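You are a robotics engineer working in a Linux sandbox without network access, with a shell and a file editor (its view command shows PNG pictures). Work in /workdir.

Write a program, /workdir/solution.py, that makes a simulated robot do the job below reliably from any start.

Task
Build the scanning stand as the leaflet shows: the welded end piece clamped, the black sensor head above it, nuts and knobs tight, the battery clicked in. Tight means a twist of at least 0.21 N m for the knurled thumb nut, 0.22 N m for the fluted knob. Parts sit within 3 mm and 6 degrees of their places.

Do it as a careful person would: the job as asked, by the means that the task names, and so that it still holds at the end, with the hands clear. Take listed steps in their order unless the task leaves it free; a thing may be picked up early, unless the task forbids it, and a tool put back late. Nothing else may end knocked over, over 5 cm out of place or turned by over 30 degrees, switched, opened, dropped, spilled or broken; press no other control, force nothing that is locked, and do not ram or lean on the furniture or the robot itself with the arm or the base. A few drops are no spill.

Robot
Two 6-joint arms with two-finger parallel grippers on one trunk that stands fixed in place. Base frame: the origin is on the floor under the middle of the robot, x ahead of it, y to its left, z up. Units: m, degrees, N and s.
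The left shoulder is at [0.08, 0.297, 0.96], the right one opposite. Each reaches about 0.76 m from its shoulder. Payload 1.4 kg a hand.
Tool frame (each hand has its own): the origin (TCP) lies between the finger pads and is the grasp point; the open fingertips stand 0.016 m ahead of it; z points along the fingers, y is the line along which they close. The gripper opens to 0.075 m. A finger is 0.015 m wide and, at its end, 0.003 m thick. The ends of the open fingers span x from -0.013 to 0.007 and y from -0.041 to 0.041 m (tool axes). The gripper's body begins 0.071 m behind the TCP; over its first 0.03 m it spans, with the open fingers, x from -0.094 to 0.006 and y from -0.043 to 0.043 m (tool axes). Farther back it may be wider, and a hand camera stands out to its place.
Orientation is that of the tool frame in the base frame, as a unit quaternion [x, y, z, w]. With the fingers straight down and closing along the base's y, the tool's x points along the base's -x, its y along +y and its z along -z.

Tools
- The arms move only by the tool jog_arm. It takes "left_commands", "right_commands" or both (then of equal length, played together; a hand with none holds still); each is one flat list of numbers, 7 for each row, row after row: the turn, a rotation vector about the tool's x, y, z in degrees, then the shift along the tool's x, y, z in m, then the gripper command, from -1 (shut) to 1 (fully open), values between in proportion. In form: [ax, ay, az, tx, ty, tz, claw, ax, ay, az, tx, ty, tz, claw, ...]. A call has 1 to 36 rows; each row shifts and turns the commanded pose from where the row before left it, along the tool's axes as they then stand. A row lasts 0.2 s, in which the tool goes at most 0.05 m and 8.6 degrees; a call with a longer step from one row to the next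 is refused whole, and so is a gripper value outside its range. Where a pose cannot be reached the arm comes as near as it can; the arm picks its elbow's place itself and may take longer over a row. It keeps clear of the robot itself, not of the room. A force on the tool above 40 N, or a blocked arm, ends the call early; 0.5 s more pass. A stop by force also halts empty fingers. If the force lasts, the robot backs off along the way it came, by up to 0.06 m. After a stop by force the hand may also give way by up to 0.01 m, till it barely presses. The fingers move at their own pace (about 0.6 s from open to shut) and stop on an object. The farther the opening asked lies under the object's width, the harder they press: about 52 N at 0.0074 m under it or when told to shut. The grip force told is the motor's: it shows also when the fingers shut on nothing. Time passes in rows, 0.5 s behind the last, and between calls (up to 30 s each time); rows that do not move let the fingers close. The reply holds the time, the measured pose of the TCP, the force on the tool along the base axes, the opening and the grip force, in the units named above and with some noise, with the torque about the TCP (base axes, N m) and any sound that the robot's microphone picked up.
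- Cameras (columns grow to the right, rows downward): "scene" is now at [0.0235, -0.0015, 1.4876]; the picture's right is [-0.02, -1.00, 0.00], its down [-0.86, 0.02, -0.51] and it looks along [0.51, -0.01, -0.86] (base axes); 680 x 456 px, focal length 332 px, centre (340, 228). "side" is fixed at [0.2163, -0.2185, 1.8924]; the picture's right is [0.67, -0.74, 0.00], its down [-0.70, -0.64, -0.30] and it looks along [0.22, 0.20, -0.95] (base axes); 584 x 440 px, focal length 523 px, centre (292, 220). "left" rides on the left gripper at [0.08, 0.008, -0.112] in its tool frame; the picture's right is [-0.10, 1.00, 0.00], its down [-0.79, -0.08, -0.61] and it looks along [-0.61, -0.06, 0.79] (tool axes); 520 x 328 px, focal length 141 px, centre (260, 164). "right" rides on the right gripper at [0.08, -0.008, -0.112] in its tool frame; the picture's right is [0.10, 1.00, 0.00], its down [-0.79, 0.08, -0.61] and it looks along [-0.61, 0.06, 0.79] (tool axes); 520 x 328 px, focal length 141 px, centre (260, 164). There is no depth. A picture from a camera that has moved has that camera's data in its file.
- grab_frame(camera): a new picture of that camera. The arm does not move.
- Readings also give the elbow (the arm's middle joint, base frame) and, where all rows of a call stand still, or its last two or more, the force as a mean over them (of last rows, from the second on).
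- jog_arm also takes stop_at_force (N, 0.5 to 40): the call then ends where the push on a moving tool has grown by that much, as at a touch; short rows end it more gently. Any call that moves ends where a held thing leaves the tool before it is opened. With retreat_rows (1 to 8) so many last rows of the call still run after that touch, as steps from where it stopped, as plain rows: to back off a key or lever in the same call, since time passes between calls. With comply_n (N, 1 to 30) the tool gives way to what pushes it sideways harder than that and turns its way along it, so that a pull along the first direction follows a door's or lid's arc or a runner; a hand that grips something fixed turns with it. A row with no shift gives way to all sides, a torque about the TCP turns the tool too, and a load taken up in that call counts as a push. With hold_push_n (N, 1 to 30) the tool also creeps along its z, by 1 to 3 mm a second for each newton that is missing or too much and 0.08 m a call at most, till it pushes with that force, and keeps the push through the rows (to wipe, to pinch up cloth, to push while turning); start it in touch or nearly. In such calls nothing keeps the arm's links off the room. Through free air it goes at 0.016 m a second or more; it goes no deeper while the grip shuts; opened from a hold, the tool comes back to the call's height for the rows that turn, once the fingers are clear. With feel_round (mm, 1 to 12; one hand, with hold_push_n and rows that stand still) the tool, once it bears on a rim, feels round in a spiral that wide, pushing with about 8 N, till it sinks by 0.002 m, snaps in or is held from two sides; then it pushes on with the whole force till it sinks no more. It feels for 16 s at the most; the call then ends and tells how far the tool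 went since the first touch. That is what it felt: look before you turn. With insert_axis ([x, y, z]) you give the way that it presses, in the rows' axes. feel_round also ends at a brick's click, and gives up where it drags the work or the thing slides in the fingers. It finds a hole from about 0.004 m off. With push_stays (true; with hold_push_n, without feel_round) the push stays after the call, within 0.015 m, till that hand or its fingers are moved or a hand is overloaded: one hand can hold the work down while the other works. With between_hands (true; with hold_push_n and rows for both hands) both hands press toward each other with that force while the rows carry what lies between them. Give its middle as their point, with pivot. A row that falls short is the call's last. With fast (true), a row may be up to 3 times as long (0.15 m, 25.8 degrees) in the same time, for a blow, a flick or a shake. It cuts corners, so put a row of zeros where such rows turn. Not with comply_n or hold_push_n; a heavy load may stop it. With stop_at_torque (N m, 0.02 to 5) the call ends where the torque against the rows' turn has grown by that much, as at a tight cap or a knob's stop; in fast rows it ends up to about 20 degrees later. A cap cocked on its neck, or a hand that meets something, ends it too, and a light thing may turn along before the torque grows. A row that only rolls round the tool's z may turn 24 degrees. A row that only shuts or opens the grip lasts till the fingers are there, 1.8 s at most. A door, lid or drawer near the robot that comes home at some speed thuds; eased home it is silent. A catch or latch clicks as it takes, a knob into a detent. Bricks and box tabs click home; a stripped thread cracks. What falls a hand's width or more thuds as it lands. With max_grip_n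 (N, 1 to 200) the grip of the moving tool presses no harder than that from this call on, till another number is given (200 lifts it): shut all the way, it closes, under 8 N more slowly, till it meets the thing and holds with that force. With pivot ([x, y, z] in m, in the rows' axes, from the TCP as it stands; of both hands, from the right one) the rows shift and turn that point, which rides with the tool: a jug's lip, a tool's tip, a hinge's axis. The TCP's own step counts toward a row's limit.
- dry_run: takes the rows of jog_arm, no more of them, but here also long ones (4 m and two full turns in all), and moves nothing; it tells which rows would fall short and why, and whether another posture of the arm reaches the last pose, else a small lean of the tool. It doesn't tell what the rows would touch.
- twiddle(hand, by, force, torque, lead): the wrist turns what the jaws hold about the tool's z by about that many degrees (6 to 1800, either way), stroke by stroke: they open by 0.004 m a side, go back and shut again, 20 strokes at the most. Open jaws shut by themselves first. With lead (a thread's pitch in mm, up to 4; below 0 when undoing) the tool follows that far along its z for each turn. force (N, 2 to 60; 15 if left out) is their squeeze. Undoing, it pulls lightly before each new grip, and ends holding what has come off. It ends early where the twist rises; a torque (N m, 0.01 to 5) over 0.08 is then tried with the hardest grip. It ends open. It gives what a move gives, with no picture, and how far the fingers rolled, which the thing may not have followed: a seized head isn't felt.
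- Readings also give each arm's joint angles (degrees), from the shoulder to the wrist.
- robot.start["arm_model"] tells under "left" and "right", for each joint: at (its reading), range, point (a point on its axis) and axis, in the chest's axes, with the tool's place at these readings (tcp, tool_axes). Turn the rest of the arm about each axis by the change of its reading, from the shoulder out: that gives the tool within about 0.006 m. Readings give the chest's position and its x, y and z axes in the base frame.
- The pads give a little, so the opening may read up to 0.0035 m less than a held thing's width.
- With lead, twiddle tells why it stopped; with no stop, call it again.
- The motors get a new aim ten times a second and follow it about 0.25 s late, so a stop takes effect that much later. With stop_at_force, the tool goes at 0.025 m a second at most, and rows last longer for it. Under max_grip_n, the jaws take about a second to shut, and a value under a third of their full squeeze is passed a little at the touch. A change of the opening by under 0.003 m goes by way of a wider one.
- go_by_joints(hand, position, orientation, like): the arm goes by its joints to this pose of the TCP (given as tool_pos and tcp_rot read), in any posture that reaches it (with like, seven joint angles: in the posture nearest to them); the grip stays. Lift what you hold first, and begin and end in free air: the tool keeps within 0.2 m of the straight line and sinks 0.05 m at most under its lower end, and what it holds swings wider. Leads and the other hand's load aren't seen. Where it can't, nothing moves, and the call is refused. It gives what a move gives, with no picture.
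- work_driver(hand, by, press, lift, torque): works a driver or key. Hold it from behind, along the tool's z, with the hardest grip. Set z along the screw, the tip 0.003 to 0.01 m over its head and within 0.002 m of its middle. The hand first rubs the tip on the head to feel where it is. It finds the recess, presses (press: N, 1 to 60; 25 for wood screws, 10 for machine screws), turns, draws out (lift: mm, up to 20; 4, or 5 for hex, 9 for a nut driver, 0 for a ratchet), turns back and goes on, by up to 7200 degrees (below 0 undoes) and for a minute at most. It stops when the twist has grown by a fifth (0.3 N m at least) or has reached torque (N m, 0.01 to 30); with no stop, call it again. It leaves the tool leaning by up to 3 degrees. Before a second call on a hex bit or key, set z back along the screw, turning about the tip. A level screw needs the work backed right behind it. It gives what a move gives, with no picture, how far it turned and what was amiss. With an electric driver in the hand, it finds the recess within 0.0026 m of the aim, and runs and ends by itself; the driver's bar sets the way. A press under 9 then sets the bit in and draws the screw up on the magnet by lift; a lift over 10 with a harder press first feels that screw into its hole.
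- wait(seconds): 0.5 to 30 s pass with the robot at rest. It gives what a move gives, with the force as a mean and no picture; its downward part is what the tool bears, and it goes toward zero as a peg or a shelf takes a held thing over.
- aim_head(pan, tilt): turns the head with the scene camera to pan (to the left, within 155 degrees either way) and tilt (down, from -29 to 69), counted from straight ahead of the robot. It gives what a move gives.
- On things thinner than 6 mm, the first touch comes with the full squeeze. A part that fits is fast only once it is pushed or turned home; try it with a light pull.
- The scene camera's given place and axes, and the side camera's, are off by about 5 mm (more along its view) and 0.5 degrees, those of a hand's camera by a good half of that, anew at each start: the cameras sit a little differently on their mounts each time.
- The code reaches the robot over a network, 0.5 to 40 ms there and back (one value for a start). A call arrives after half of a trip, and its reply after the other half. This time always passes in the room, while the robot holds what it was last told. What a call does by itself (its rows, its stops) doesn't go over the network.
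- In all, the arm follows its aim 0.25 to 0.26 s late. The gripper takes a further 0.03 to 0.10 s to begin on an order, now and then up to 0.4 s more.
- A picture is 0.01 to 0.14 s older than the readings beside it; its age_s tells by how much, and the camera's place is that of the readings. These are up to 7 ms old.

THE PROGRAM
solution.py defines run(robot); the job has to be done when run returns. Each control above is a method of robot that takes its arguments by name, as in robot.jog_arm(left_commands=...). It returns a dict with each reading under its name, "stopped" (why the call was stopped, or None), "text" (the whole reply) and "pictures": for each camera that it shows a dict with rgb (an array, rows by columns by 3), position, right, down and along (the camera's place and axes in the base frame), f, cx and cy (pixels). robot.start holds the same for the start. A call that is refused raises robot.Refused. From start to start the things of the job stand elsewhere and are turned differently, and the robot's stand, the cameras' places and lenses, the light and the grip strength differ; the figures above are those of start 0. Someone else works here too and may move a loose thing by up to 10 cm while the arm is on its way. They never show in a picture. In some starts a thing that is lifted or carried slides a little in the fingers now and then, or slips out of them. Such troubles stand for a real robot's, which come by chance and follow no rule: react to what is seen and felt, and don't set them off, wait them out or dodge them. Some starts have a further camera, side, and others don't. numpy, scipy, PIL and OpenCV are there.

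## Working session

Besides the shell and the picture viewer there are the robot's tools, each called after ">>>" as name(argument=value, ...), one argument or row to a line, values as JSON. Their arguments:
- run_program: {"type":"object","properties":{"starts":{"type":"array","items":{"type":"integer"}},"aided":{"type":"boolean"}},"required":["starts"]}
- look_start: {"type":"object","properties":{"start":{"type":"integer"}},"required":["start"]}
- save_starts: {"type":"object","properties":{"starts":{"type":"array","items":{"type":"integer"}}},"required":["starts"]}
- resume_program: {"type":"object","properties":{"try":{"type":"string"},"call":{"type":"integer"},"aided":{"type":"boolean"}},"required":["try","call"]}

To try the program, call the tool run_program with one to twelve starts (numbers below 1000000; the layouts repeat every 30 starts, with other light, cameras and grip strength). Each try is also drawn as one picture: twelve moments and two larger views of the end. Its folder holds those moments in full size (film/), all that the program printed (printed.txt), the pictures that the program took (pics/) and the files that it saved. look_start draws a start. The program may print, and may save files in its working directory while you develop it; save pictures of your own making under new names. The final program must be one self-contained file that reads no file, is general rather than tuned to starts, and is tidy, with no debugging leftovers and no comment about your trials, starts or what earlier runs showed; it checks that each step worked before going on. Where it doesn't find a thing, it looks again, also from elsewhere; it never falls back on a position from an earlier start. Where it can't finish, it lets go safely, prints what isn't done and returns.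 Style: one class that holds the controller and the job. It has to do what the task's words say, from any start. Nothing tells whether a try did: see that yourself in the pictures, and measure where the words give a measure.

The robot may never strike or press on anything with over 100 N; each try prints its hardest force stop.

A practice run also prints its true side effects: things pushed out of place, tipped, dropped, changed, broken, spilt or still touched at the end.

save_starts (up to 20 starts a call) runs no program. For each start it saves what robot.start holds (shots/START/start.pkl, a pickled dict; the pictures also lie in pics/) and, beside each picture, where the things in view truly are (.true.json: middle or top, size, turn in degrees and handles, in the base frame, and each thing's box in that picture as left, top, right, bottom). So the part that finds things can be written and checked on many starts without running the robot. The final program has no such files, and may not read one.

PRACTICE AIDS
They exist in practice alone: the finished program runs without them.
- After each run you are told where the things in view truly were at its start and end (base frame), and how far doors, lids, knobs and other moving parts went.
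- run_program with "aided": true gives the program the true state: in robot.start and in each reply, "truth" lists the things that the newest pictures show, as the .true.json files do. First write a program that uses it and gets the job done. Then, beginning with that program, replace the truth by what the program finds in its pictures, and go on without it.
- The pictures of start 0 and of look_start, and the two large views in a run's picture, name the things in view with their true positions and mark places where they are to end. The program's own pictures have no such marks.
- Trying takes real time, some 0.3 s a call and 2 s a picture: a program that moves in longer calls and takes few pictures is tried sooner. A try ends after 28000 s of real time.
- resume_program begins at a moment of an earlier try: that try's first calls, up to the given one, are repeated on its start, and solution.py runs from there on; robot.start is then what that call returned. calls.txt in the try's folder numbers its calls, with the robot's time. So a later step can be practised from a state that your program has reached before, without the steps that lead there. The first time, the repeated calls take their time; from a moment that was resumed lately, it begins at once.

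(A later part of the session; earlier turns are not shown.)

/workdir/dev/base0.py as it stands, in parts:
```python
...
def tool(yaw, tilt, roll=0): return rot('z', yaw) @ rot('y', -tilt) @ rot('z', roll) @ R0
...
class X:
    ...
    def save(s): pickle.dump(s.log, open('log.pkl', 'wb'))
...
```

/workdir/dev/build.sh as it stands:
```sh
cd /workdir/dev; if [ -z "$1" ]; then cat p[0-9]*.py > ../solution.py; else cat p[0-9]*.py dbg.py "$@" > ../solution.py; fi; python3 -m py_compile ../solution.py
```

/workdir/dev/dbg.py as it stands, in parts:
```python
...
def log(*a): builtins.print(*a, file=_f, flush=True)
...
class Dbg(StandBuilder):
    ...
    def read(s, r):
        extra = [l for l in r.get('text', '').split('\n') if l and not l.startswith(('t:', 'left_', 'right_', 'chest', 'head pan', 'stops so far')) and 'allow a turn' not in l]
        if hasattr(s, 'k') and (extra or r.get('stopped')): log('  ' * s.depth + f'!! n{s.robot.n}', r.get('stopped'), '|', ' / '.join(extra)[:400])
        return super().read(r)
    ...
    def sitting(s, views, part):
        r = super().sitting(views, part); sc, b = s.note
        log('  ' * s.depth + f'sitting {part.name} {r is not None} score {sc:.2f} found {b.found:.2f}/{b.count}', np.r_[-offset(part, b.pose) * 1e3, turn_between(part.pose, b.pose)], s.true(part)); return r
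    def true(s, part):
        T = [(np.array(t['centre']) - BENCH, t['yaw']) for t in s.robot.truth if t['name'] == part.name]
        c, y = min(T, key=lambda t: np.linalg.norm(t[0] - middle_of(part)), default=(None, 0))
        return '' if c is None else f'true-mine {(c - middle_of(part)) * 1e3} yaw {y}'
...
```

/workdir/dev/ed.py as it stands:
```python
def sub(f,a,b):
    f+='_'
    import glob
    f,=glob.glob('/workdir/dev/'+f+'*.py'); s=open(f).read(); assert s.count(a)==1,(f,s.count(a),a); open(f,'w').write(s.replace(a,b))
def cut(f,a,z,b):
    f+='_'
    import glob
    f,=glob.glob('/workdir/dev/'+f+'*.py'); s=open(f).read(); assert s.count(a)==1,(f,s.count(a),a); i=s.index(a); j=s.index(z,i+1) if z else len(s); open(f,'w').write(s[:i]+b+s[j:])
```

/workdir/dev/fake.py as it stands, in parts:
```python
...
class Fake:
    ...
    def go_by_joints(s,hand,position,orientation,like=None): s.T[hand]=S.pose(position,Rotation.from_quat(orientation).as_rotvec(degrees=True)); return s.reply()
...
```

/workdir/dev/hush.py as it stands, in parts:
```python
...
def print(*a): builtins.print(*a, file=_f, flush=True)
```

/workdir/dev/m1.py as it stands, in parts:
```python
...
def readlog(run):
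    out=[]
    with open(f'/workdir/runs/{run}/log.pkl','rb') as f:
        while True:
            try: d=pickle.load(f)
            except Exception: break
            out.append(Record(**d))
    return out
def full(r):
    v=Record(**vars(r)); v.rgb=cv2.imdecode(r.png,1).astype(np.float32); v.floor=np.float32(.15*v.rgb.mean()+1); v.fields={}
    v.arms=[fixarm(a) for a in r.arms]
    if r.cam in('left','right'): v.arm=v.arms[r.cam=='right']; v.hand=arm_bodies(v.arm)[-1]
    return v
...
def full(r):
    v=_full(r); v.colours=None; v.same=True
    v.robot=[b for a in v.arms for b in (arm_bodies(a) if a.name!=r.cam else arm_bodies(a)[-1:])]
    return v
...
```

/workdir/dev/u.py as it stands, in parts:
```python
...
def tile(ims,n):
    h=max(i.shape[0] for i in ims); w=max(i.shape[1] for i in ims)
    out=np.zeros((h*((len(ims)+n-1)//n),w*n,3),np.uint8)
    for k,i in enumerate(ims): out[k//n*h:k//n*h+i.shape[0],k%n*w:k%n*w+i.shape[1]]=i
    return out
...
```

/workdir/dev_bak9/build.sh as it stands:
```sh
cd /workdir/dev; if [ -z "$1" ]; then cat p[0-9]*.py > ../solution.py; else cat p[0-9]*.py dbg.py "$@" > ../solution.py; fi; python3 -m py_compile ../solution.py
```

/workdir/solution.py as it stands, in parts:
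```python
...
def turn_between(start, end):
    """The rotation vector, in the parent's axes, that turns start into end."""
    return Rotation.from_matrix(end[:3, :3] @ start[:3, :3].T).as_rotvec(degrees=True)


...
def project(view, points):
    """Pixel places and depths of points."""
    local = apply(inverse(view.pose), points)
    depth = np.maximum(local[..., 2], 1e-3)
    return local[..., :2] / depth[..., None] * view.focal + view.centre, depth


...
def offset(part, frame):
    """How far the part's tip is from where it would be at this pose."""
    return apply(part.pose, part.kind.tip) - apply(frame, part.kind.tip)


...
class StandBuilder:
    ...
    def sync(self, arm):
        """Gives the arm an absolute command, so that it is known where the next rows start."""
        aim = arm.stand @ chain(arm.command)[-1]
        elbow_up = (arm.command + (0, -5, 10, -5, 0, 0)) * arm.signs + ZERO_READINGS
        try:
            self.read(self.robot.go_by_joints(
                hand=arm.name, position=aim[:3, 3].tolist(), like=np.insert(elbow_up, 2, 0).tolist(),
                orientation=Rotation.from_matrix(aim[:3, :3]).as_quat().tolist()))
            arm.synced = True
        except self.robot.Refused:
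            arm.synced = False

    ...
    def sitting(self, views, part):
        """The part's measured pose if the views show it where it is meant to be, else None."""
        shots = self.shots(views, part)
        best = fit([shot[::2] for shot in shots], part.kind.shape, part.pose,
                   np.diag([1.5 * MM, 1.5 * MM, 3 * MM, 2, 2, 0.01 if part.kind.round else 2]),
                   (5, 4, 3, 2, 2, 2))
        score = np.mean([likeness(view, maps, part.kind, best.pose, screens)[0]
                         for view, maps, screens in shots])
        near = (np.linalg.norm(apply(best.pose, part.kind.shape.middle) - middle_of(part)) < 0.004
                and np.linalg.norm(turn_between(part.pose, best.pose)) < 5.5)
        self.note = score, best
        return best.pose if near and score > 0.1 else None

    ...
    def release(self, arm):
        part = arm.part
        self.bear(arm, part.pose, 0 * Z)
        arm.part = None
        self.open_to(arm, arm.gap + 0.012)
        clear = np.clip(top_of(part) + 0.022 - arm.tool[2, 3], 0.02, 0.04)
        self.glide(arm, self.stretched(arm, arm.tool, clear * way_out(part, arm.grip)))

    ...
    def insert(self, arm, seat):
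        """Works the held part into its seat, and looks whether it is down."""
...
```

```bash
cd /workdir/dev; cat > /tmp/e.py <<'E'
from ed import *
sub('p83',"0.022 - arm.tool[2, 3], 0.02, 0.04)","0.022 - arm.tool[2, 3], 0.02, 0.1)")
sub('p83',"        self.note = score, best\n","")
sub('p70',"""            self.read(self.robot.go_by_joints(
                hand=arm.name, position=aim[:3, 3].tolist(), like=np.insert(elbow_up, 2, 0).tolist(),
                orientation=Rotation.from_matrix(aim[:3, :3]).as_quat().tolist()))
""","""            self.read(self.robot.go_by_joints(
                hand=arm.name, position=aim[:3, 3].tolist(),
                orientation=Rotation.from_matrix(aim[:3, :3]).as_quat().tolist(),
                like=np.insert(elbow_up, 2, 0).tolist()))
""")
s=open('dbg.py').read(); i=s.index("        r = super().sitting("); j=s.index("    def true(")
open('dbg.py','w').write(s[:i]+"""        r = super().sitting(views, part)
        log('  ' * s.depth + f'sitting {part.name} {r is not None}', '' if r is None else np.r_[-offset(part, r) * 1e3, turn_between(part.pose, r)], s.true(part)); return r
"""+s[j:])
E
PYTHONPATH=. python3 /tmp/e.py; sh build.sh; awk 'length>100{print FILENAME": "FNR}' p[0-9]*.py; python3 -m pyflakes ../solution.py 2>&1 | head -3; cat > /tmp/a.py <<'E'
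from m1 import *
ims=[]
for run in ('041_start80','041_start82','041_start87','041_start89'):
    L=readlog(run); v=full(L[-1]); c=project(v,np.array([0,0,.22]))[0]
    ims.append(cv2.resize(cv2.getRectSubPix(v.rgb.astype(np.uint8),(150,150),tuple(c)),(300,300),interpolation=cv2.INTER_CUBIC))
u.save('a',u.tile(ims,4))
E
rm -f ../v/*; PYTHONPATH=.:$PYTHONPATH python3 /tmp/a.py; ls ../runs/041_start80/film | tail -4
```

```text
python3.13: No module named pyflakes
08_2043s.png
09_2409s.png
10_3126s.png
11_3301s.png
```

View /workdir/v/a.png

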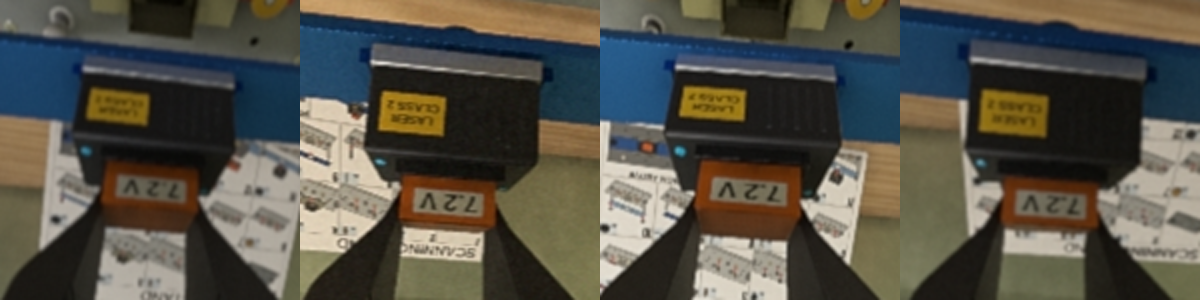

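>>> run_program(
  starts=[120,121,122,123,124,125,126,127,128,129,130,131],
  aided=false,
)

```text
start 120: the program ran to its end; ended at 2652 s after 1585 calls; force stops 0; side effects: none; picture: runs/042_start120/film.png
truly, at the start (base frame, m): rest button middle [0.553, 0.239, 0.754], turned 57.0 degrees; rest button middle [0.263, -0.014, 0.754], turned -134.0 degrees; rest button middle [0.499, 0.181, 0.754], turned -120.0 degrees; locating pin middle [0.342, 0.188, 0.761], turned -50.0 degrees; locating pin middle [0.634, 0.236, 0.761], turned -163.0 degrees; reference target middle [0.515, 0.303, 0.768], turned 177.0 degrees; reference target middle [0.308, 0.289, 0.768], turned -28.0 degrees; welded end piece middle [0.46, -0.42, 0.761], turned 52.0 degrees; strap clamp middle [0.463, 0.375, 0.754], turned -90.0 degrees; strap clamp middle [0.779, 0.312, 0.746], turned 55.0 degrees; square post middle [0.595, 0.35, 0.83], turned -90.0 degrees; square post middle [0.595, 0.286, 0.83], turned -90.0 degrees; sensor bridge middle [0.326, 0.0, 0.762], turned -90.0 degrees; black sensor head middle [0.333, -0.239, 0.78], turned 9.0 degrees; knurled thumb nut middle [0.321, 0.444, 0.748], turned 137.0 degrees; knurled thumb nut middle [0.701, 0.436, 0.748], turned -40.0 degrees
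truly, at the end (base frame, m): rest button middle [0.509, 0.05, 0.762], turned 1.0 degrees; rest button middle [0.455, 0.0, 0.762], turned -71.0 degrees; rest button middle [0.509, -0.05, 0.762], turned -90.0 degrees; locating pin middle [0.455, -0.05, 0.768], turned -169.0 degrees; locating pin middle [0.455, 0.05, 0.768], turned -172.0 degrees; reference target middle [0.544, -0.1, 0.776], turned -138.0 degrees; reference target middle [0.42, 0.1, 0.776], turned -15.0 degrees; welded end piece middle [0.482, -0.001, 0.797], turned -90.0 degrees; strap clamp middle [0.482, -0.08, 0.775], turned -90.0 degrees; strap clamp middle [0.481, 0.081, 0.775], turned 89.0 degrees; square post middle [0.482, -0.148, 0.849], turned -91.0 degrees; square post middle [0.482, 0.148, 0.849], turned -91.0 degrees; sensor bridge middle [0.483, 0.0, 0.922], turned -90.0 degrees; black sensor head middle [0.483, 0.0, 0.94], turned -91.0 degrees; knurled thumb nut middle [0.482, -0.084, 0.797], turned -13.0 degrees; knurled thumb nut middle [0.482, 0.084, 0.797], turned 180.0 degrees

start 121: the program ran to its end; ended at 2474 s after 1522 calls; force stops 0; side effects: none; picture: runs/042_start121/film.png
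truly, at the start (base frame, m): rest button middle [0.265, 0.123, 0.754], turned -148.0 degrees; rest button middle [0.358, 0.453, 0.754], turned 86.0 degrees; rest button middle [0.462, 0.491, 0.754], turned -93.0 degrees; locating pin middle [0.399, 0.476, 0.761], turned 137.0 degrees; locating pin middle [0.324, 0.186, 0.761], turned 11.0 degrees; reference target middle [0.518, 0.325, 0.768], turned -163.0 degrees; reference target middle [0.52, 0.227, 0.768], turned 118.0 degrees; welded end piece middle [0.366, -0.266, 0.761], turned 62.0 degrees; strap clamp middle [0.277, 0.414, 0.746], turned 101.0 degrees; strap clamp middle [0.492, 0.395, 0.754], turned 77.0 degrees; square post middle [0.595, 0.35, 0.83], turned -90.0 degrees; square post middle [0.595, 0.286, 0.83], turned -90.0 degrees; sensor bridge middle [0.326, 0.0, 0.762], turned -90.0 degrees; black sensor head middle [0.505, -0.295, 0.78], turned 130.0 degrees; knurled thumb nut middle [0.284, 0.212, 0.748], turned 173.0 degrees; knurled thumb nut middle [0.428, 0.412, 0.748], turned -81.0 degrees
truly, at the end (base frame, m): rest button middle [0.509, -0.05, 0.762], turned -171.0 degrees; rest button middle [0.509, 0.05, 0.762], turned 97.0 degrees; rest button middle [0.455, 0.0, 0.762], turned 56.0 degrees; locating pin middle [0.455, 0.05, 0.768], turned -32.0 degrees; locating pin middle [0.455, -0.05, 0.768], turned 77.0 degrees; reference target middle [0.42, 0.1, 0.776], turned 167.0 degrees; reference target middle [0.544, -0.1, 0.776], turned 161.0 degrees; welded end piece middle [0.483, 0.0, 0.797], turned -90.0 degrees; strap clamp middle [0.482, 0.081, 0.775], turned 90.0 degrees; strap clamp middle [0.481, -0.082, 0.775], turned -90.0 degrees; square post middle [0.482, 0.148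, 0.848], turned -1.0 degrees; square post middle [0.482, -0.148, 0.848], turned 179.0 degrees; sensor bridge middle [0.482, -0.001, 0.922], turned -90.0 degrees; black sensor head middle [0.482, 0.0, 0.94], turned -90.0 degrees; knurled thumb nut middle [0.482, -0.084, 0.797], turned -15.0 degrees; knurled thumb nut middle [0.482, 0.084, 0.797], turned -27.0 degrees
Mishap: the square post does not go into its seat.

start 122: the program ran to its end; ended at 2355 s after 1368 calls; force stops 0; side effects: none; picture: runs/042_start122/film.png
truly, at the start (base frame, m): rest button middle [0.557, 0.266, 0.754], turned 165.0 degrees; rest button middle [0.54, 0.325, 0.754], turned -145.0 degrees; rest button middle [0.435, 0.497, 0.754], turned -26.0 degrees; locating pin middle [0.517, 0.279, 0.761], turned -84.0 degrees; locating pin middle [0.409, 0.536, 0.761], turned -94.0 degrees; reference target middle [0.448, 0.235, 0.768], turned -110.0 degrees; reference target middle [0.63, 0.235, 0.768], turned 139.0 degrees; welded end piece middle [0.4, -0.193, 0.761], turned 22.0 degrees; strap clamp middle [0.369, 0.526, 0.746], turned -104.0 degrees; strap clamp middle [0.527, 0.464, 0.754], turned 93.0 degrees; square post middle [0.595, 0.4, 0.83], turned -90.0 degrees; square post middle [0.595, 0.336, 0.83], turned -90.0 degrees; sensor bridge middle [0.32, 0.102, 0.762], turned 104.0 degrees; black sensor head middle [0.595, -0.035, 0.78], turned -141.0 degrees; knurled thumb nut middle [0.402, 0.582, 0.748], turned -2.0 degrees; knurled thumb nut middle [0.706, 0.383, 0.748], turned -160.0 degrees
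truly, at the end (base frame, m): rest button middle [0.509, 0.0, 0.762], turned 135.0 degrees; rest button middle [0.455, 0.05, 0.762], turned 109.0 degrees; locating pin middle [0.455, 0.0, 0.768], turned -155.0 degrees; locating pin middle [0.455, 0.1, 0.768], turned -135.0 degrees; reference target middle [0.42, 0.15, 0.776], turned -3.0 degrees; reference target middle [0.544, -0.05, 0.776], turned 127.0 degrees; welded end piece middle [0.482, 0.05, 0.797], turned -90.0 degrees; strap clamp middle [0.482, 0.131, 0.775], turned 90.0 degrees; strap clamp middle [0.482, -0.03, 0.775], turned -90.0 degrees; square post middle [0.482, -0.098, 0.848], turned -90.0 degrees; square post middle [0.482, 0.198, 0.848], turned -91.0 degrees; sensor bridge middle [0.482, 0.05, 0.922], turned -90.0 degrees; black sensor head middle [0.482, 0.049, 0.94], turned -89.0 degrees; knurled thumb nut middle [0.482, 0.134, 0.797], turned 73.0 degrees; knurled thumb nut middle [0.482, -0.034, 0.797], turned 128.0 degrees; fluted knob middle [0.482, 0.198, 0.933], turned -163.0 degrees

start 123: the program ran to its end; ended at 2433 s after 1389 calls; force stops 0; side effects: none; picture: runs/042_start123/film.png
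truly, at the start (base frame, m): rest button middle [0.628, 0.139, 0.754], turned 79.0 degrees; rest button middle [0.281, 0.209, 0.754], turned -120.0 degrees; rest button middle [0.384, 0.468, 0.754], turned 6.0 degrees; locating pin middle [0.283, 0.357, 0.761], turned 149.0 degrees; locating pin middle [0.496, 0.183, 0.761], turned 146.0 degrees; reference target middle [0.522, 0.276, 0.768], turned 139.0 degrees; reference target middle [0.602, 0.21, 0.768], turned 78.0 degrees; welded end piece middle [0.36, -0.252, 0.761], turned 16.0 degrees; strap clamp middle [0.463, 0.375, 0.754], turned -90.0 degrees; strap clamp middle [0.517, 0.375, 0.754], turned -90.0 degrees; square post middle [0.595, 0.35, 0.83], turned -90.0 degrees; square post middle [0.595, 0.286, 0.83], turned -90.0 degrees; sensor bridge middle [0.326, 0.0, 0.762], turned -90.0 degrees; black sensor head middle [0.724, -0.298, 0.78], turned 104.0 degrees; knurled thumb nut middle [0.505, 0.481, 0.748], turned -153.0 degrees; knurled thumb nut middle [0.568, 0.461, 0.748], turned -45.0 degrees
truly, at the end (base frame, m): rest button middle [0.509, -0.05, 0.762], turned -138.0 degrees; rest button middle [0.509, 0.05, 0.762], turned 17.0 degrees; rest button middle [0.455, 0.0, 0.762], turned -150.0 degrees; locating pin middle [0.455, 0.05, 0.768], turned 97.0 degrees; locating pin middle [0.455, -0.05, 0.768], turned 160.0 degrees; reference target middle [0.42, 0.1, 0.776], turned -125.0 degrees; reference target middle [0.544, -0.1, 0.776], turned 43.0 degrees; welded end piece middle [0.482, -0.001, 0.797], turned -90.0 degrees; strap clamp middle [0.481, -0.081, 0.775], turned -90.0 degrees; strap clamp middle [0.482, 0.081, 0.775], turned 90.0 degrees; square post middle [0.482, 0.148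, 0.848], turned -92.0 degrees; square post middle [0.482, -0.148, 0.848], turned 178.0 degrees; sensor bridge middle [0.482, 0.0, 0.922], turned -90.0 degrees; black sensor head middle [0.483, 0.0, 0.94], turned 89.0 degrees; knurled thumb nut middle [0.482, 0.084, 0.797], turned 101.0 degrees; knurled thumb nut middle [0.482, -0.084, 0.797], turned 154.0 degrees

start 124: the program ran to its end; ended at 2630 s after 1663 calls; force stops 0; side effects: none; picture: runs/042_start124/film.png
truly, at the start (base frame, m): rest button middle [0.373, 0.277, 0.754], turned -63.0 degrees; rest button middle [0.269, 0.492, 0.754], turned 139.0 degrees; rest button middle [0.272, 0.115, 0.754], turned 56.0 degrees; locating pin middle [0.28, 0.232, 0.761], turned -67.0 degrees; locating pin middle [0.512, 0.561, 0.761], turned 64.0 degrees; reference target middle [0.332, 0.215, 0.768], turned -69.0 degrees; reference target middle [0.517, 0.515, 0.768], turned 101.0 degrees; welded end piece middle [0.382, -0.203, 0.761], turned 2.0 degrees; strap clamp middle [0.463, 0.475, 0.754], turned -90.0 degrees; strap clamp middle [0.673, 0.46, 0.746], turned -100.0 degrees; square post middle [0.595, 0.45, 0.83], turned -90.0 degrees; square post middle [0.595, 0.386, 0.83], turned -90.0 degrees; sensor bridge middle [0.61, 0.087, 0.748], turned 87.0 degrees; black sensor head middle [0.526, -0.181, 0.78], turned 85.0 degrees; knurled thumb nut middle [0.456, 0.338, 0.748], turned 76.0 degrees; knurled thumb nut middle [0.495, 0.406, 0.748], turned 104.0 degrees
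truly, at the end (base frame, m): rest button middle [0.509, 0.15, 0.762], turned -121.0 degrees; rest button middle [0.455, 0.1, 0.762], turned -4.0 degrees; rest button middle [0.509, 0.05, 0.762], turned 172.0 degrees; locating pin middle [0.455, 0.05, 0.768], turned -118.0 degrees; locating pin middle [0.455, 0.15, 0.768], turned -104.0 degrees; reference target middle [0.544, 0.0, 0.776], turned -50.0 degrees; reference target middle [0.42, 0.2, 0.776], turned -31.0 degrees; welded end piece middle [0.482, 0.1, 0.797], turned -90.0 degrees; strap clamp middle [0.481, 0.019, 0.775], turned -89.0 degrees; strap clamp middle [0.482, 0.181, 0.775], turned 90.0 degrees; square post middle [0.482, -0.048, 0.848], turned -2.0 degrees; square post middle [0.482, 0.248, 0.848], turned -91.0 degrees; sensor bridge middle [0.482, 0.1, 0.922], turned 90.0 degrees; black sensor head middle [0.482, 0.1, 0.94], turned 90.0 degrees; knurled thumb nut middle [0.482, 0.016, 0.797], turned 6.0 degrees; knurled thumb nut middle [0.482, 0.184, 0.797], turned 74.0 degrees
Mishap: the rest button does not go into its seat.

start 125: the program ran to its end; ended at 2404 s after 1418 calls; force stops 0; side effects: none; picture: runs/042_start125/film.png
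truly, at the start (base frame, m): rest button middle [0.458, 0.471, 0.754], turned -81.0 degrees; rest button middle [0.476, 0.26, 0.754], turned -81.0 degrees; rest button middle [0.612, 0.118, 0.754], turned 138.0 degrees; locating pin middle [0.27, 0.289, 0.761], turned 39.0 degrees; locating pin middle [0.488, 0.307, 0.761], turned 98.0 degrees; reference target middle [0.499, 0.217, 0.768], turned -77.0 degrees; reference target middle [0.286, 0.237, 0.768], turned 16.0 degrees; welded end piece middle [0.708, -0.361, 0.761], turned -68.0 degrees; strap clamp middle [0.463, 0.375, 0.754], turned -90.0 degrees; strap clamp middle [0.683, 0.309, 0.746], turned 122.0 degrees; square post middle [0.595, 0.35, 0.83], turned -90.0 degrees; square post middle [0.595, 0.286, 0.83], turned -90.0 degrees; sensor bridge middle [0.318, -0.016, 0.762], turned 93.0 degrees; black sensor head middle [0.375, -0.245, 0.78], turned -155.0 degrees; knurled thumb nut middle [0.398, 0.479, 0.748], turned 91.0 degrees; knurled thumb nut middle [0.624, -0.002, 0.748], turned -144.0 degrees
truly, at the end (base frame, m): rest button middle [0.455, 0.0, 0.762], turned 96.0 degrees; rest button middle [0.509, -0.05, 0.762], turned 121.0 degrees; locating pin middle [0.455, 0.05, 0.768], turned -161.0 degrees; reference target middle [0.544, -0.1, 0.776], turned -95.0 degrees; reference target middle [0.42, 0.1, 0.776], turned 2.0 degrees; welded end piece middle [0.482, 0.0, 0.797], turned -90.0 degrees; strap clamp middle [0.481, -0.08, 0.775], turned -90.0 degrees; strap clamp middle [0.482, 0.081, 0.775], turned 90.0 degrees; square post middle [0.482, -0.148, 0.848], turned 179.0 degrees; square post middle [0.482, 0.148, 0.848], turned -92.0 degrees; sensor bridge middle [0.482,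 -0.001, 0.922], turned 90.0 degrees; black sensor head middle [0.482, -0.001, 0.94], turned -91.0 degrees; knurled thumb nut middle [0.482, 0.084, 0.797], turned 61.0 degrees; knurled thumb nut middle [0.482, -0.084, 0.797], turned 157.0 degrees; fluted knob middle [0.482, -0.148, 0.933], turned 173.0 degrees; fluted knob middle [0.482, 0.148, 0.933], turned 120.0 degrees
Mishap: the strap clamp slipped out of the fingers.

start 126: the program ran to its end; ended at 2919 s after 1629 calls; force stops 0; side effects: none; picture: runs/042_start126/film.png
truly, at the start (base frame, m): rest button middle [0.288, 0.389, 0.754], turned -98.0 degrees; rest button middle [0.479, 0.135, 0.754], turned 153.0 degrees; rest button middle [0.776, 0.193, 0.754], turned -60.0 degrees; locating pin middle [0.277, 0.196, 0.761], turned 97.0 degrees; locating pin middle [0.607, 0.358, 0.761], turned 14.0 degrees; reference target middle [0.278, 0.24, 0.768], turned -66.0 degrees; reference target middle [0.654, 0.094, 0.768], turned 91.0 degrees; welded end piece middle [0.469, -0.487, 0.761], turned 144.0 degrees; strap clamp middle [0.333, 0.333, 0.746], turned -177.0 degrees; strap clamp middle [0.656, 0.03, 0.746], turned -84.0 degrees; square post middle [0.595, 0.25, 0.83], turned -90.0 degrees; square post middle [0.595, 0.186, 0.83], turned -90.0 degrees; sensor bridge middle [0.326, -0.1, 0.762], turned -90.0 degrees; black sensor head middle [0.463, -0.313, 0.78], turned -84.0 degrees; knurled thumb nut middle [0.279, 0.135, 0.748], turned 140.0 degrees; knurled thumb nut middle [0.651, 0.157, 0.748], turned 167.0 degrees
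truly, at the end (base frame, m): rest button middle [0.455, -0.1, 0.762], turned -79.0 degrees; rest button middle [0.509, -0.15, 0.762], turned 32.0 degrees; rest button middle [0.509, -0.05, 0.762], turned 127.0 degrees; locating pin middle [0.455, -0.15, 0.768], turned -65.0 degrees; locating pin middle [0.455, -0.05, 0.768], turned 13.0 degrees; reference target middle [0.544, -0.2, 0.776], turned -142.0 degrees; reference target middle [0.42, 0.0, 0.776], turned 16.0 degrees; welded end piece middle [0.482, -0.101, 0.797], turned -90.0 degrees; strap clamp middle [0.481, -0.019, 0.776], turned 88.0 degrees; strap clamp middle [0.482, -0.181, 0.775], turned -90.0 degrees; square post middle [0.482, 0.048, 0.848], turned -91.0 degrees; square post middle [0.482, -0.248, 0.848], turned -91.0 degrees; sensor bridge middle [0.483, -0.1, 0.922], turned 90.0 degrees; black sensor head middle [0.483, -0.1, 0.94], turned -91.0 degrees; knurled thumb nut middle [0.482, -0.184, 0.797], turned -92.0 degrees; knurled thumb nut middle [0.482, -0.016, 0.797], turned -110.0 degrees

start 127: the program ran to its end; ended at 2601 s after 1541 calls; force stops 0; side effects: none; picture: runs/042_start127/film.png
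truly, at the start (base frame, m): rest button middle [0.343, 0.551, 0.754], turned -56.0 degrees; rest button middle [0.548, 0.523, 0.754], turned 108.0 degrees; rest button middle [0.525, 0.48, 0.754], turned -114.0 degrees; locating pin middle [0.261, 0.442, 0.761], turned -34.0 degrees; locating pin middle [0.486, 0.377, 0.761], turned -150.0 degrees; reference target middle [0.298, 0.321, 0.768], turned -25.0 degrees; reference target middle [0.615, 0.207, 0.768], turned -111.0 degrees; welded end piece middle [0.349, -0.255, 0.761], turned -121.0 degrees; strap clamp middle [0.732, 0.459, 0.746], turned -153.0 degrees; strap clamp middle [0.656, 0.314, 0.746], turned -99.0 degrees; square post middle [0.595, 0.4, 0.83], turned -90.0 degrees; square post middle [0.595, 0.336, 0.83], turned -90.0 degrees; sensor bridge middle [0.326, 0.05, 0.762], turned -90.0 degrees; black sensor head middle [0.67, -0.229, 0.78], turned -111.0 degrees; knurled thumb nut middle [0.405, 0.487, 0.748], turned 66.0 degrees; knurled thumb nut middle [0.635, 0.152, 0.748], turned 136.0 degrees
truly, at the end (base frame, m): rest button middle [0.455, 0.05, 0.762], turned 161.0 degrees; rest button middle [0.509, 0.1, 0.762], turned 140.0 degrees; rest button middle [0.509, 0.0, 0.762], turned -124.0 degrees; locating pin middle [0.455, 0.1, 0.768], turned -13.0 degrees; locating pin middle [0.455, 0.0, 0.768], turned 147.0 degrees; reference target middle [0.42, 0.15, 0.776], turned -42.0 degrees; reference target middle [0.544, -0.05, 0.776], turned -172.0 degrees; welded end piece middle [0.482, 0.05, 0.797], turned -90.0 degrees; strap clamp middle [0.482, 0.131, 0.775], turned 90.0 degrees; strap clamp middle [0.483, -0.031, 0.775], turned -92.0 degrees; square post middle [0.482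, -0.098, 0.848], turned -91.0 degrees; square post middle [0.482, 0.198, 0.848], turned -92.0 degrees; sensor bridge middle [0.482, 0.05, 0.922], turned 90.0 degrees; black sensor head middle [0.482, 0.049, 0.94], turned 91.0 degrees; knurled thumb nut middle [0.482, 0.134, 0.797], turned -11.0 degrees; knurled thumb nut middle [0.482, -0.034, 0.797], turned 99.0 degrees
Mishap: the rest button is not where it was.
Mishap: the knurled thumb nut slipped out of the fingers.
Mishap: the knurled thumb nut slipped out of the fingers.

start 128: the program ran to its end; ended at 2260 s after 1405 calls; force stops 0; side effects: none; picture: runs/042_start128/film.png
truly, at the start (base frame, m): rest button middle [0.283, 0.386, 0.754], turned 64.0 degrees; rest button middle [0.59, 0.077, 0.754], turned 139.0 degrees; rest button middle [0.445, 0.415, 0.754], turned -12.0 degrees; locating pin middle [0.279, 0.195, 0.761], turned -37.0 degrees; locating pin middle [0.642, 0.325, 0.761], turned 5.0 degrees; reference target middle [0.559, 0.171, 0.768], turned -69.0 degrees; reference target middle [0.444, 0.263, 0.768], turned 103.0 degrees; welded end piece middle [0.388, -0.538, 0.761], turned -9.0 degrees; strap clamp middle [0.536, 0.424, 0.746], turned -100.0 degrees; strap clamp middle [0.478, 0.191, 0.746], turned 55.0 degrees; square post middle [0.595, 0.3, 0.83], turned -90.0 degrees; square post middle [0.595, 0.236, 0.83], turned -90.0 degrees; sensor bridge middle [0.326, -0.05, 0.762], turned -90.0 degrees; black sensor head middle [0.374, -0.279, 0.78], turned -66.0 degrees; knurled thumb nut middle [0.292, 0.313, 0.748], turned -146.0 degrees; knurled thumb nut middle [0.541, 0.229, 0.748], turned -98.0 degrees
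truly, at the end (base frame, m): rest button middle [0.455, -0.05, 0.762], turned 81.0 degrees; rest button middle [0.509, -0.1, 0.762], turned 87.0 degrees; locating pin middle [0.455, -0.1, 0.768], turned 11.0 degrees; locating pin middle [0.455, 0.0, 0.768], turned 100.0 degrees; reference target middle [0.544, -0.15, 0.776], turned -113.0 degrees; reference target middle [0.42, 0.05, 0.776], turned 100.0 degrees; welded end piece middle [0.482, -0.05, 0.797], turned -90.0 degrees; strap clamp middle [0.482, 0.031, 0.775], turned 90.0 degrees; strap clamp middle [0.482, -0.131, 0.775], turned -90.0 degrees; square post middle [0.482, 0.098, 0.848], turned -92.0 degrees; square post middle [0.482, -0.198, 0.848], turned 179.0 degrees; sensor bridge middle [0.482, -0.05, 0.922], turned -90.0 degrees; black sensor head middle [0.481, -0.05, 0.94], turned 91.0 degrees; knurled thumb nut middle [0.482, 0.034, 0.797], turned -114.0 degrees; knurled thumb nut middle [0.482, -0.134, 0.797], turned 163.0 degrees; fluted knob middle [0.482, 0.098, 0.933], turned 138.0 degrees
Mishap: the strap clamp slipped out of the fingers.

start 129: the program ran to its end; ended at 2434 s after 1470 calls; force stops 0; side effects: none; picture: runs/042_start129/film.png
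truly, at the start (base frame, m): rest button middle [0.319, 0.471, 0.754], turned 7.0 degrees; rest button middle [0.503, 0.262, 0.754], turned -151.0 degrees; rest button middle [0.58, 0.23, 0.754], turned 176.0 degrees; locating pin middle [0.542, 0.431, 0.761], turned -114.0 degrees; locating pin middle [0.49, 0.196, 0.761], turned -163.0 degrees; reference target middle [0.532, 0.512, 0.768], turned 40.0 degrees; reference target middle [0.655, 0.144, 0.768], turned 24.0 degrees; welded end piece middle [0.388, -0.374, 0.761], turned -24.0 degrees; strap clamp middle [0.488, 0.354, 0.754], turned -150.0 degrees; strap clamp middle [0.567, 0.375, 0.754], turned -90.0 degrees; square post middle [0.645, 0.35, 0.83], turned -90.0 degrees; square post middle [0.645, 0.286, 0.83], turned -90.0 degrees; sensor bridge middle [0.376, 0.0, 0.762], turned -90.0 degrees; black sensor head middle [0.488, -0.217, 0.78], turned 60.0 degrees; knurled thumb nut middle [0.328, 0.241, 0.748], turned 153.0 degrees; knurled thumb nut middle [0.568, 0.29, 0.748], turned 24.0 degrees
truly, at the end (base frame, m): rest button middle [0.505, 0.0, 0.762], turned 55.0 degrees; rest button middle [0.559, 0.05, 0.762], turned -88.0 degrees; rest button middle [0.559, -0.05, 0.762], turned -148.0 degrees; locating pin middle [0.505, 0.05, 0.768], turned 153.0 degrees; locating pin middle [0.505, -0.05, 0.768], turned -102.0 degrees; reference target middle [0.47, 0.1, 0.776], turned -77.0 degrees; reference target middle [0.594, -0.1, 0.776], turned 51.0 degrees; welded end piece middle [0.532, -0.001, 0.797], turned -90.0 degrees; strap clamp middle [0.532, -0.081, 0.775], turned -90.0 degrees; strap clamp middle [0.532, 0.081, 0.775], turned 89.0 degrees; square post middle [0.532, 0.148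, 0.848], turned -91.0 degrees; square post middle [0.532, -0.148, 0.848], turned -91.0 degrees; sensor bridge middle [0.532, -0.001, 0.922], turned -90.0 degrees; black sensor head middle [0.532, -0.001, 0.94], turned 90.0 degrees; knurled thumb nut middle [0.532, 0.084, 0.797], turned -38.0 degrees; knurled thumb nut middle [0.532, -0.084, 0.797], turned -129.0 degrees
Mishap: the welded end piece has been moved.
Mishap: the sensor bridge does not sit in its place.

start 130: the program ran to its end; ended at 2616 s after 1588 calls; force stops 0; side effects: none; picture: runs/042_start130/film.png
truly, at the start (base frame, m): rest button middle [0.285, 0.239, 0.754], turned -23.0 degrees; rest button middle [0.635, 0.147, 0.754], turned 103.0 degrees; rest button middle [0.487, 0.283, 0.754], turned -93.0 degrees; locating pin middle [0.447, 0.194, 0.748], turned 90.0 degrees; locating pin middle [0.591, 0.157, 0.761], turned 49.0 degrees; reference target middle [0.469, 0.233, 0.768], turned 6.0 degrees; reference target middle [0.614, 0.005, 0.768], turned -68.0 degrees; welded end piece middle [0.33, -0.349, 0.761], turned -179.0 degrees; strap clamp middle [0.395, 0.45, 0.746], turned -23.0 degrees; strap clamp middle [0.529, 0.203, 0.746], turned -18.0 degrees; square post middle [0.595, 0.3, 0.83], turned -90.0 degrees; square post middle [0.595, 0.236, 0.83], turned -90.0 degrees; sensor bridge middle [0.326, -0.05, 0.762], turned -90.0 degrees; black sensor head middle [0.424, -0.243, 0.78], turned -179.0 degrees; knurled thumb nut middle [0.396, 0.393, 0.748], turned -72.0 degrees; knurled thumb nut middle [0.649, 0.264, 0.748], turned -141.0 degrees
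truly, at the end (base frame, m): rest button middle [0.455, -0.05, 0.762], turned -148.0 degrees; rest button middle [0.509, -0.1, 0.762], turned 65.0 degrees; rest button middle [0.509, 0.0, 0.762], turned -64.0 degrees; locating pin middle [0.455, -0.1, 0.768], turned -177.0 degrees; locating pin middle [0.455, 0.0, 0.768], turned -55.0 degrees; reference target middle [0.42, 0.05, 0.776], turned -70.0 degrees; reference target middle [0.544, -0.15, 0.776], turned -144.0 degrees; welded end piece middle [0.482, -0.05, 0.797], turned -90.0 degrees; strap clamp middle [0.482, 0.03, 0.775], turned 90.0 degrees; strap clamp middle [0.481, -0.131, 0.775], turned -87.0 degrees; square post middle [0.482, 0.098, 0.848], turned -91.0 degrees; square post middle [0.482, -0.198, 0.848], turned -91.0 degrees; sensor bridge middle [0.483, -0.05, 0.922], turned 90.0 degrees; black sensor head middle [0.483, -0.05, 0.94], turned -91.0 degrees; knurled thumb nut middle [0.482, 0.034, 0.797], turned 53.0 degrees; knurled thumb nut middle [0.482, -0.134, 0.797], turned 96.0 degrees
Mishap: the locating pin is not where it was.
Mishap: the knurled thumb nut slipped out of the fingers.

start 131: the program ran to its end; ended at 1058 s after 509 calls; force stops 0; side effects: none; picture: runs/042_start131/film.png
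truly, at the start (base frame, m): rest button middle [0.279, 0.184, 0.754], turned -52.0 degrees; rest button middle [0.532, 0.222, 0.754], turned 129.0 degrees; rest button middle [0.573, 0.134, 0.754], turned -43.0 degrees; locating pin middle [0.721, 0.125, 0.761], turned 139.0 degrees; locating pin middle [0.303, 0.377, 0.761], turned 177.0 degrees; reference target middle [0.718, 0.241, 0.768], turned 66.0 degrees; reference target middle [0.656, 0.327, 0.768], turned 79.0 degrees; welded end piece middle [0.359, -0.344, 0.761], turned 154.0 degrees; strap clamp middle [0.46, 0.285, 0.746], turned 142.0 degrees; strap clamp middle [0.521, 0.285, 0.746], turned -119.0 degrees; square post middle [0.595, 0.3, 0.83], turned -90.0 degrees; square post middle [0.595, 0.236, 0.83], turned -90.0 degrees; sensor bridge middle [0.326, -0.05, 0.762], turned -90.0 degrees; black sensor head middle [0.642, -0.499, 0.78], turned 115.0 degrees; knurled thumb nut middle [0.481, 0.432, 0.748], turned 105.0 degrees; knurled thumb nut middle [0.643, 0.115, 0.748], turned -117.0 degrees
truly, at the end (base frame, m): rest button middle [0.455, -0.05, 0.762], turned -25.0 degrees; rest button middle [0.509, 0.0, 0.762], turned 41.0 degrees; rest button middle [0.509, -0.1, 0.762], turned -139.0 degrees; locating pin middle [0.768, 0.08, 0.748], turned 102.0 degrees; locating pin middle [0.303, 0.377, 0.761], turned 177.0 degrees; reference target middle [0.718, 0.241, 0.768], turned 66.0 degrees; reference target middle [0.656, 0.327, 0.768], turned 79.0 degrees; welded end piece middle [0.359, -0.344, 0.761], turned 154.0 degrees; strap clamp middle [0.46, 0.285, 0.746], turned 142.0 degrees; strap clamp middle [0.521, 0.285, 0.746], turned -119.0 degrees; square post middle [0.595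, 0.3, 0.83], turned -90.0 degrees; square post middle [0.386, 0.423, 0.826], turned -22.0 degrees; sensor bridge middle [0.326, -0.05, 0.762], turned -90.0 degrees; black sensor head middle [0.642, -0.499, 0.78], turned 115.0 degrees; knurled thumb nut middle [0.481, 0.432, 0.748], turned 105.0 degrees; knurled thumb nut middle [0.643, 0.115, 0.748], turned -117.0 degrees
Mishap: the locating pin is not between the fingers.
Mishap: no hand can get at the locating pin.
Mishap: no hand can get at the locating pin.
Mishap: the locating pin is not where it was.
Mishap: the locating pin is not where it was.
Mishap: the locating pin is not where it was.
Mishap: the locating pin is not where it was.
Mishap: no hand can get at the locating pin.
Mishap: no hand can get at the locating pin.
Mishap: no hand can get at the locating pin.
Mishap: no hand can get at the locating pin.
Mishap: no hand can get at the locating pin.
Mishap: no hand can get at the locating pin.
Mishap: no hand can get at the locating pin.
Not done: locating pin 1 is not fitted.
Not done: locating pin 2 is not fitted.
Not done: welded end piece 1 is not fitted.
Not done: strap clamp 1 is not fitted.
Not done: strap clamp 2 is not fitted.
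Not done: knurled thumb nut 1 is not fitted.
Not done: knurled thumb nut 2 is not fitted.
Not done: reference target 1 is not fitted.
Not done: reference target 2 is not fitted.
Not done: square post 1 is not fitted.
Not done: square post 2 is not fitted.
Not done: sensor bridge 1 is not fitted.
Not done: fluted knob 1 is not fitted.
Not done: fluted knob 2 is not fitted.
Not done: black sensor head 1 is not fitted.
Not done: battery 1 is not fitted.
```

```bash
cd /workdir; ls -la solution.py; wc solution.py; ls runs | tail -30; ls runs/042_start131 runs/042_start131/film; cat runs/042_start131/printed.txt
```

```text
-rw-r--r-- 1 agent agent 122490 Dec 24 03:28 solution.py
  2415  14686 122490 solution.py
036_start77
036_start86
037_start66
038_start66
039_start64
040_start64
041_start101
041_start105
041_start80
041_start81
041_start82
041_start85
041_start87
041_start89
041_start90
041_start94
041_start96
041_start97
042_start120
042_start121
042_start122
042_start123
042_start124
042_start125
042_start126
042_start127
042_start128
042_start129
042_start130
042_start131
runs/042_start131:
calls.txt
film
film.png
pics
printed.txt
solution.py

runs/042_start131/film:
00_0s.png
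01_35s.png
02_75s.png
03_115s.png
04_178s.png
05_276s.png
06_450s.png
07_620s.png
08_761s.png
09_853s.png
10_905s.png
11_1058s.png
Mishap: the locating pin is not between the fingers.
Mishap: no hand can get at the locating pin.
Mishap: no hand can get at the locating pin.
Mishap: the locating pin is not where it was.
Mishap: the locating pin is not where it was.
Mishap: the locating pin is not where it was.
Mishap: the locating pin is not where it was.
Mishap: no hand can get at the locating pin.
Mishap: no hand can get at the locating pin.
Mishap: no hand can get at the locating pin.
Mishap: no hand can get at the locating pin.
Mishap: no hand can get at the locating pin.
Mishap: no hand can get at the locating pin.
Mishap: no hand can get at the locating pin.
Not done: locating pin 1 is not fitted.
Not done: locating pin 2 is not fitted.
Not done: welded end piece 1 is not fitted.
Not done: strap clamp 1 is not fitted.
Not done: strap clamp 2 is not fitted.
Not done: knurled thumb nut 1 is not fitted.
Not done: knurled thumb nut 2 is not fitted.
Not done: reference target 1 is not fitted.
Not done: reference target 2 is not fitted.
Not done: square post 1 is not fitted.
Not done: square post 2 is not fitted.
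Not done: sensor bridge 1 is not fitted.
Not done: fluted knob 1 is not fitted.
Not done: fluted knob 2 is not fitted.
Not done: black sensor head 1 is not fitted.
Not done: battery 1 is not fitted.
```

```bash
cd /workdir/dev; wc -l p*.py; cat build.sh; cat p87_job.py
```

```text
    94 p10_geom.py
    93 p20_shapes.py
   214 p30_vision.py
   206 p40_arm.py
   203 p50_parts.py
   305 p60_spot.py
   259 p70_motion.py
   121 p80_calib.py
   200 p81_find.py
   105 p82_plan.py
   150 p83_handle.py
   110 p84_insert.py
    73 p85_screw.py
   185 p86_fetch.py
    97 p87_job.py
    11 pl.py
  2426 total
cd /workdir/dev; if [ -z "$1" ]; then cat p[0-9]*.py > ../solution.py; else cat p[0-9]*.py dbg.py "$@" > ../solution.py; fi; python3 -m py_compile ../solution.py

    # -------------------------------------------------------- building

    def let_go(self, arm):
        """Lowers the held part till it touches something, and opens the fingers."""
        drop = apply(arm.part.pose, arm.part.kind.shape.points)[:, 2].min()
        with suppress(*self.mishaps):
            self.glide(arm, shifted(arm.tool, -drop * Z), free=False, stop_at_force=8)
        if arm.part:
            self.release(arm)

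    def recover(self):
        """After a mishap: frees the fingers, draws the hands up and puts down what they hold."""
        for arm in self.arms:
            for _ in range(3):
                with suppress(*self.mishaps):
                    if not arm.part and arm.opening < arm.gap + 0.002:
                        self.open_to(arm, arm.gap + 0.012, max_grip_n=200)
                    if arm.tool[2, 3] < self.parking(arm)[2, 3] - 0.01:
                        self.lift(arm, 0.03, step=0.006, free=False)
                if not arm.part:
                    break
                with suppress(*self.mishaps):
                    self.put_down(arm)
            if arm.part:
                with suppress(*self.mishaps):
                    self.let_go(arm)

    def persist(self, step, *details, tries=14):
        """Does a step, and again after each mishap; tells whether it came off."""
        for _ in range(tries):
            try:
                step(*details)
                return True
            except self.mishaps as mishap:
                print(f'Mishap: {mishap}.')
                self.recover()
        return False

    def lay_out(self, name):
        """Finds all parts of a kind, and fetches those that the growing stand would shut in."""
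        for _ in range(10):
            if self.lacking(name):
                self.survey(name)
            elif part := next((one for one in self.loose(name) if self.threatened(one)), None):
                self.fetch(self.inspect(part))
            else:
                return

    def fit_part(self, name, number):
        """Brings a part into its seat, by as many moves as that takes, and makes it fast.

        A grey part that falls on the grey plate shows only against a picture taken before.
        """
        kind = KINDS[name]
        seat = self.carrier @ kind.seats[number]
        goal = Record(pose=shifted(seat, kind.thread * Z), depth=kind.depth, seat=number, cost=0)
        near = seat[:3, 3]
        for _ in range(15):
            for part in self.parts:
                if (part.name, part.seat) == (name, number):
                    return self.screw(part, seat) if kind.thread else None
            if self.lacking(name):
                self.survey(name)
                continue
            self.before = self.overview() if kind.colour in GREYS else None
            part = self.inspect(min(self.loose(name), key=lambda one: apart(middle_of(one), near)))
            move = self.plan(part, goal)
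            if move:
                self.pick(part, move)
                self.place(move)
            else:
                self.fetch(part)
            near = middle_of(part)
        raise RuntimeError(f'the {name} cannot be brought to its seat')

    def prepare(self):
        self.find_bench()
        self.spot([self.overview()], 0.1 * X, 0.64, KINDS)

    def build(self):
        """Does the whole job, and prints what is left undone."""
        steps = [(name, number) for name in KINDS for number in range(len(KINDS[name].seats))]
        if self.persist(self.prepare) and all(self.persist(self.calibrate, arm)
                                              for arm in self.arms):
            for name in KINDS:
                self.persist(self.lay_out, name, tries=3)
            while steps and self.persist(self.fit_part, *steps[0]):
                steps.pop(0)
        for arm in self.arms:
            self.persist(self.park, arm, tries=3)
        for name, number in steps:
            print(f'Not done: {name} {number + 1} is not fitted.')


def run(robot):
    StandBuilder(robot).build()
```

```bash
cd /workdir; rm -f v/*; python3 -c "
from PIL import Image
import glob
for s in (120,121):
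    f=sorted(glob.glob(f'runs/042_start{s}/film/*'))
    print(f[-3:], Image.open(f[-1]).size, Image.open(f'runs/042_start{s}/film.png').size)
"
```

```text
['runs/042_start120/film/09_1892s.png', 'runs/042_start120/film/10_2449s.png', 'runs/042_start120/film/11_2652s.png'] (640, 400) (1280, 1000)
['runs/042_start121/film/09_1824s.png', 'runs/042_start121/film/10_2128s.png', 'runs/042_start121/film/11_2474s.png'] (640, 400) (1280, 1000)
```

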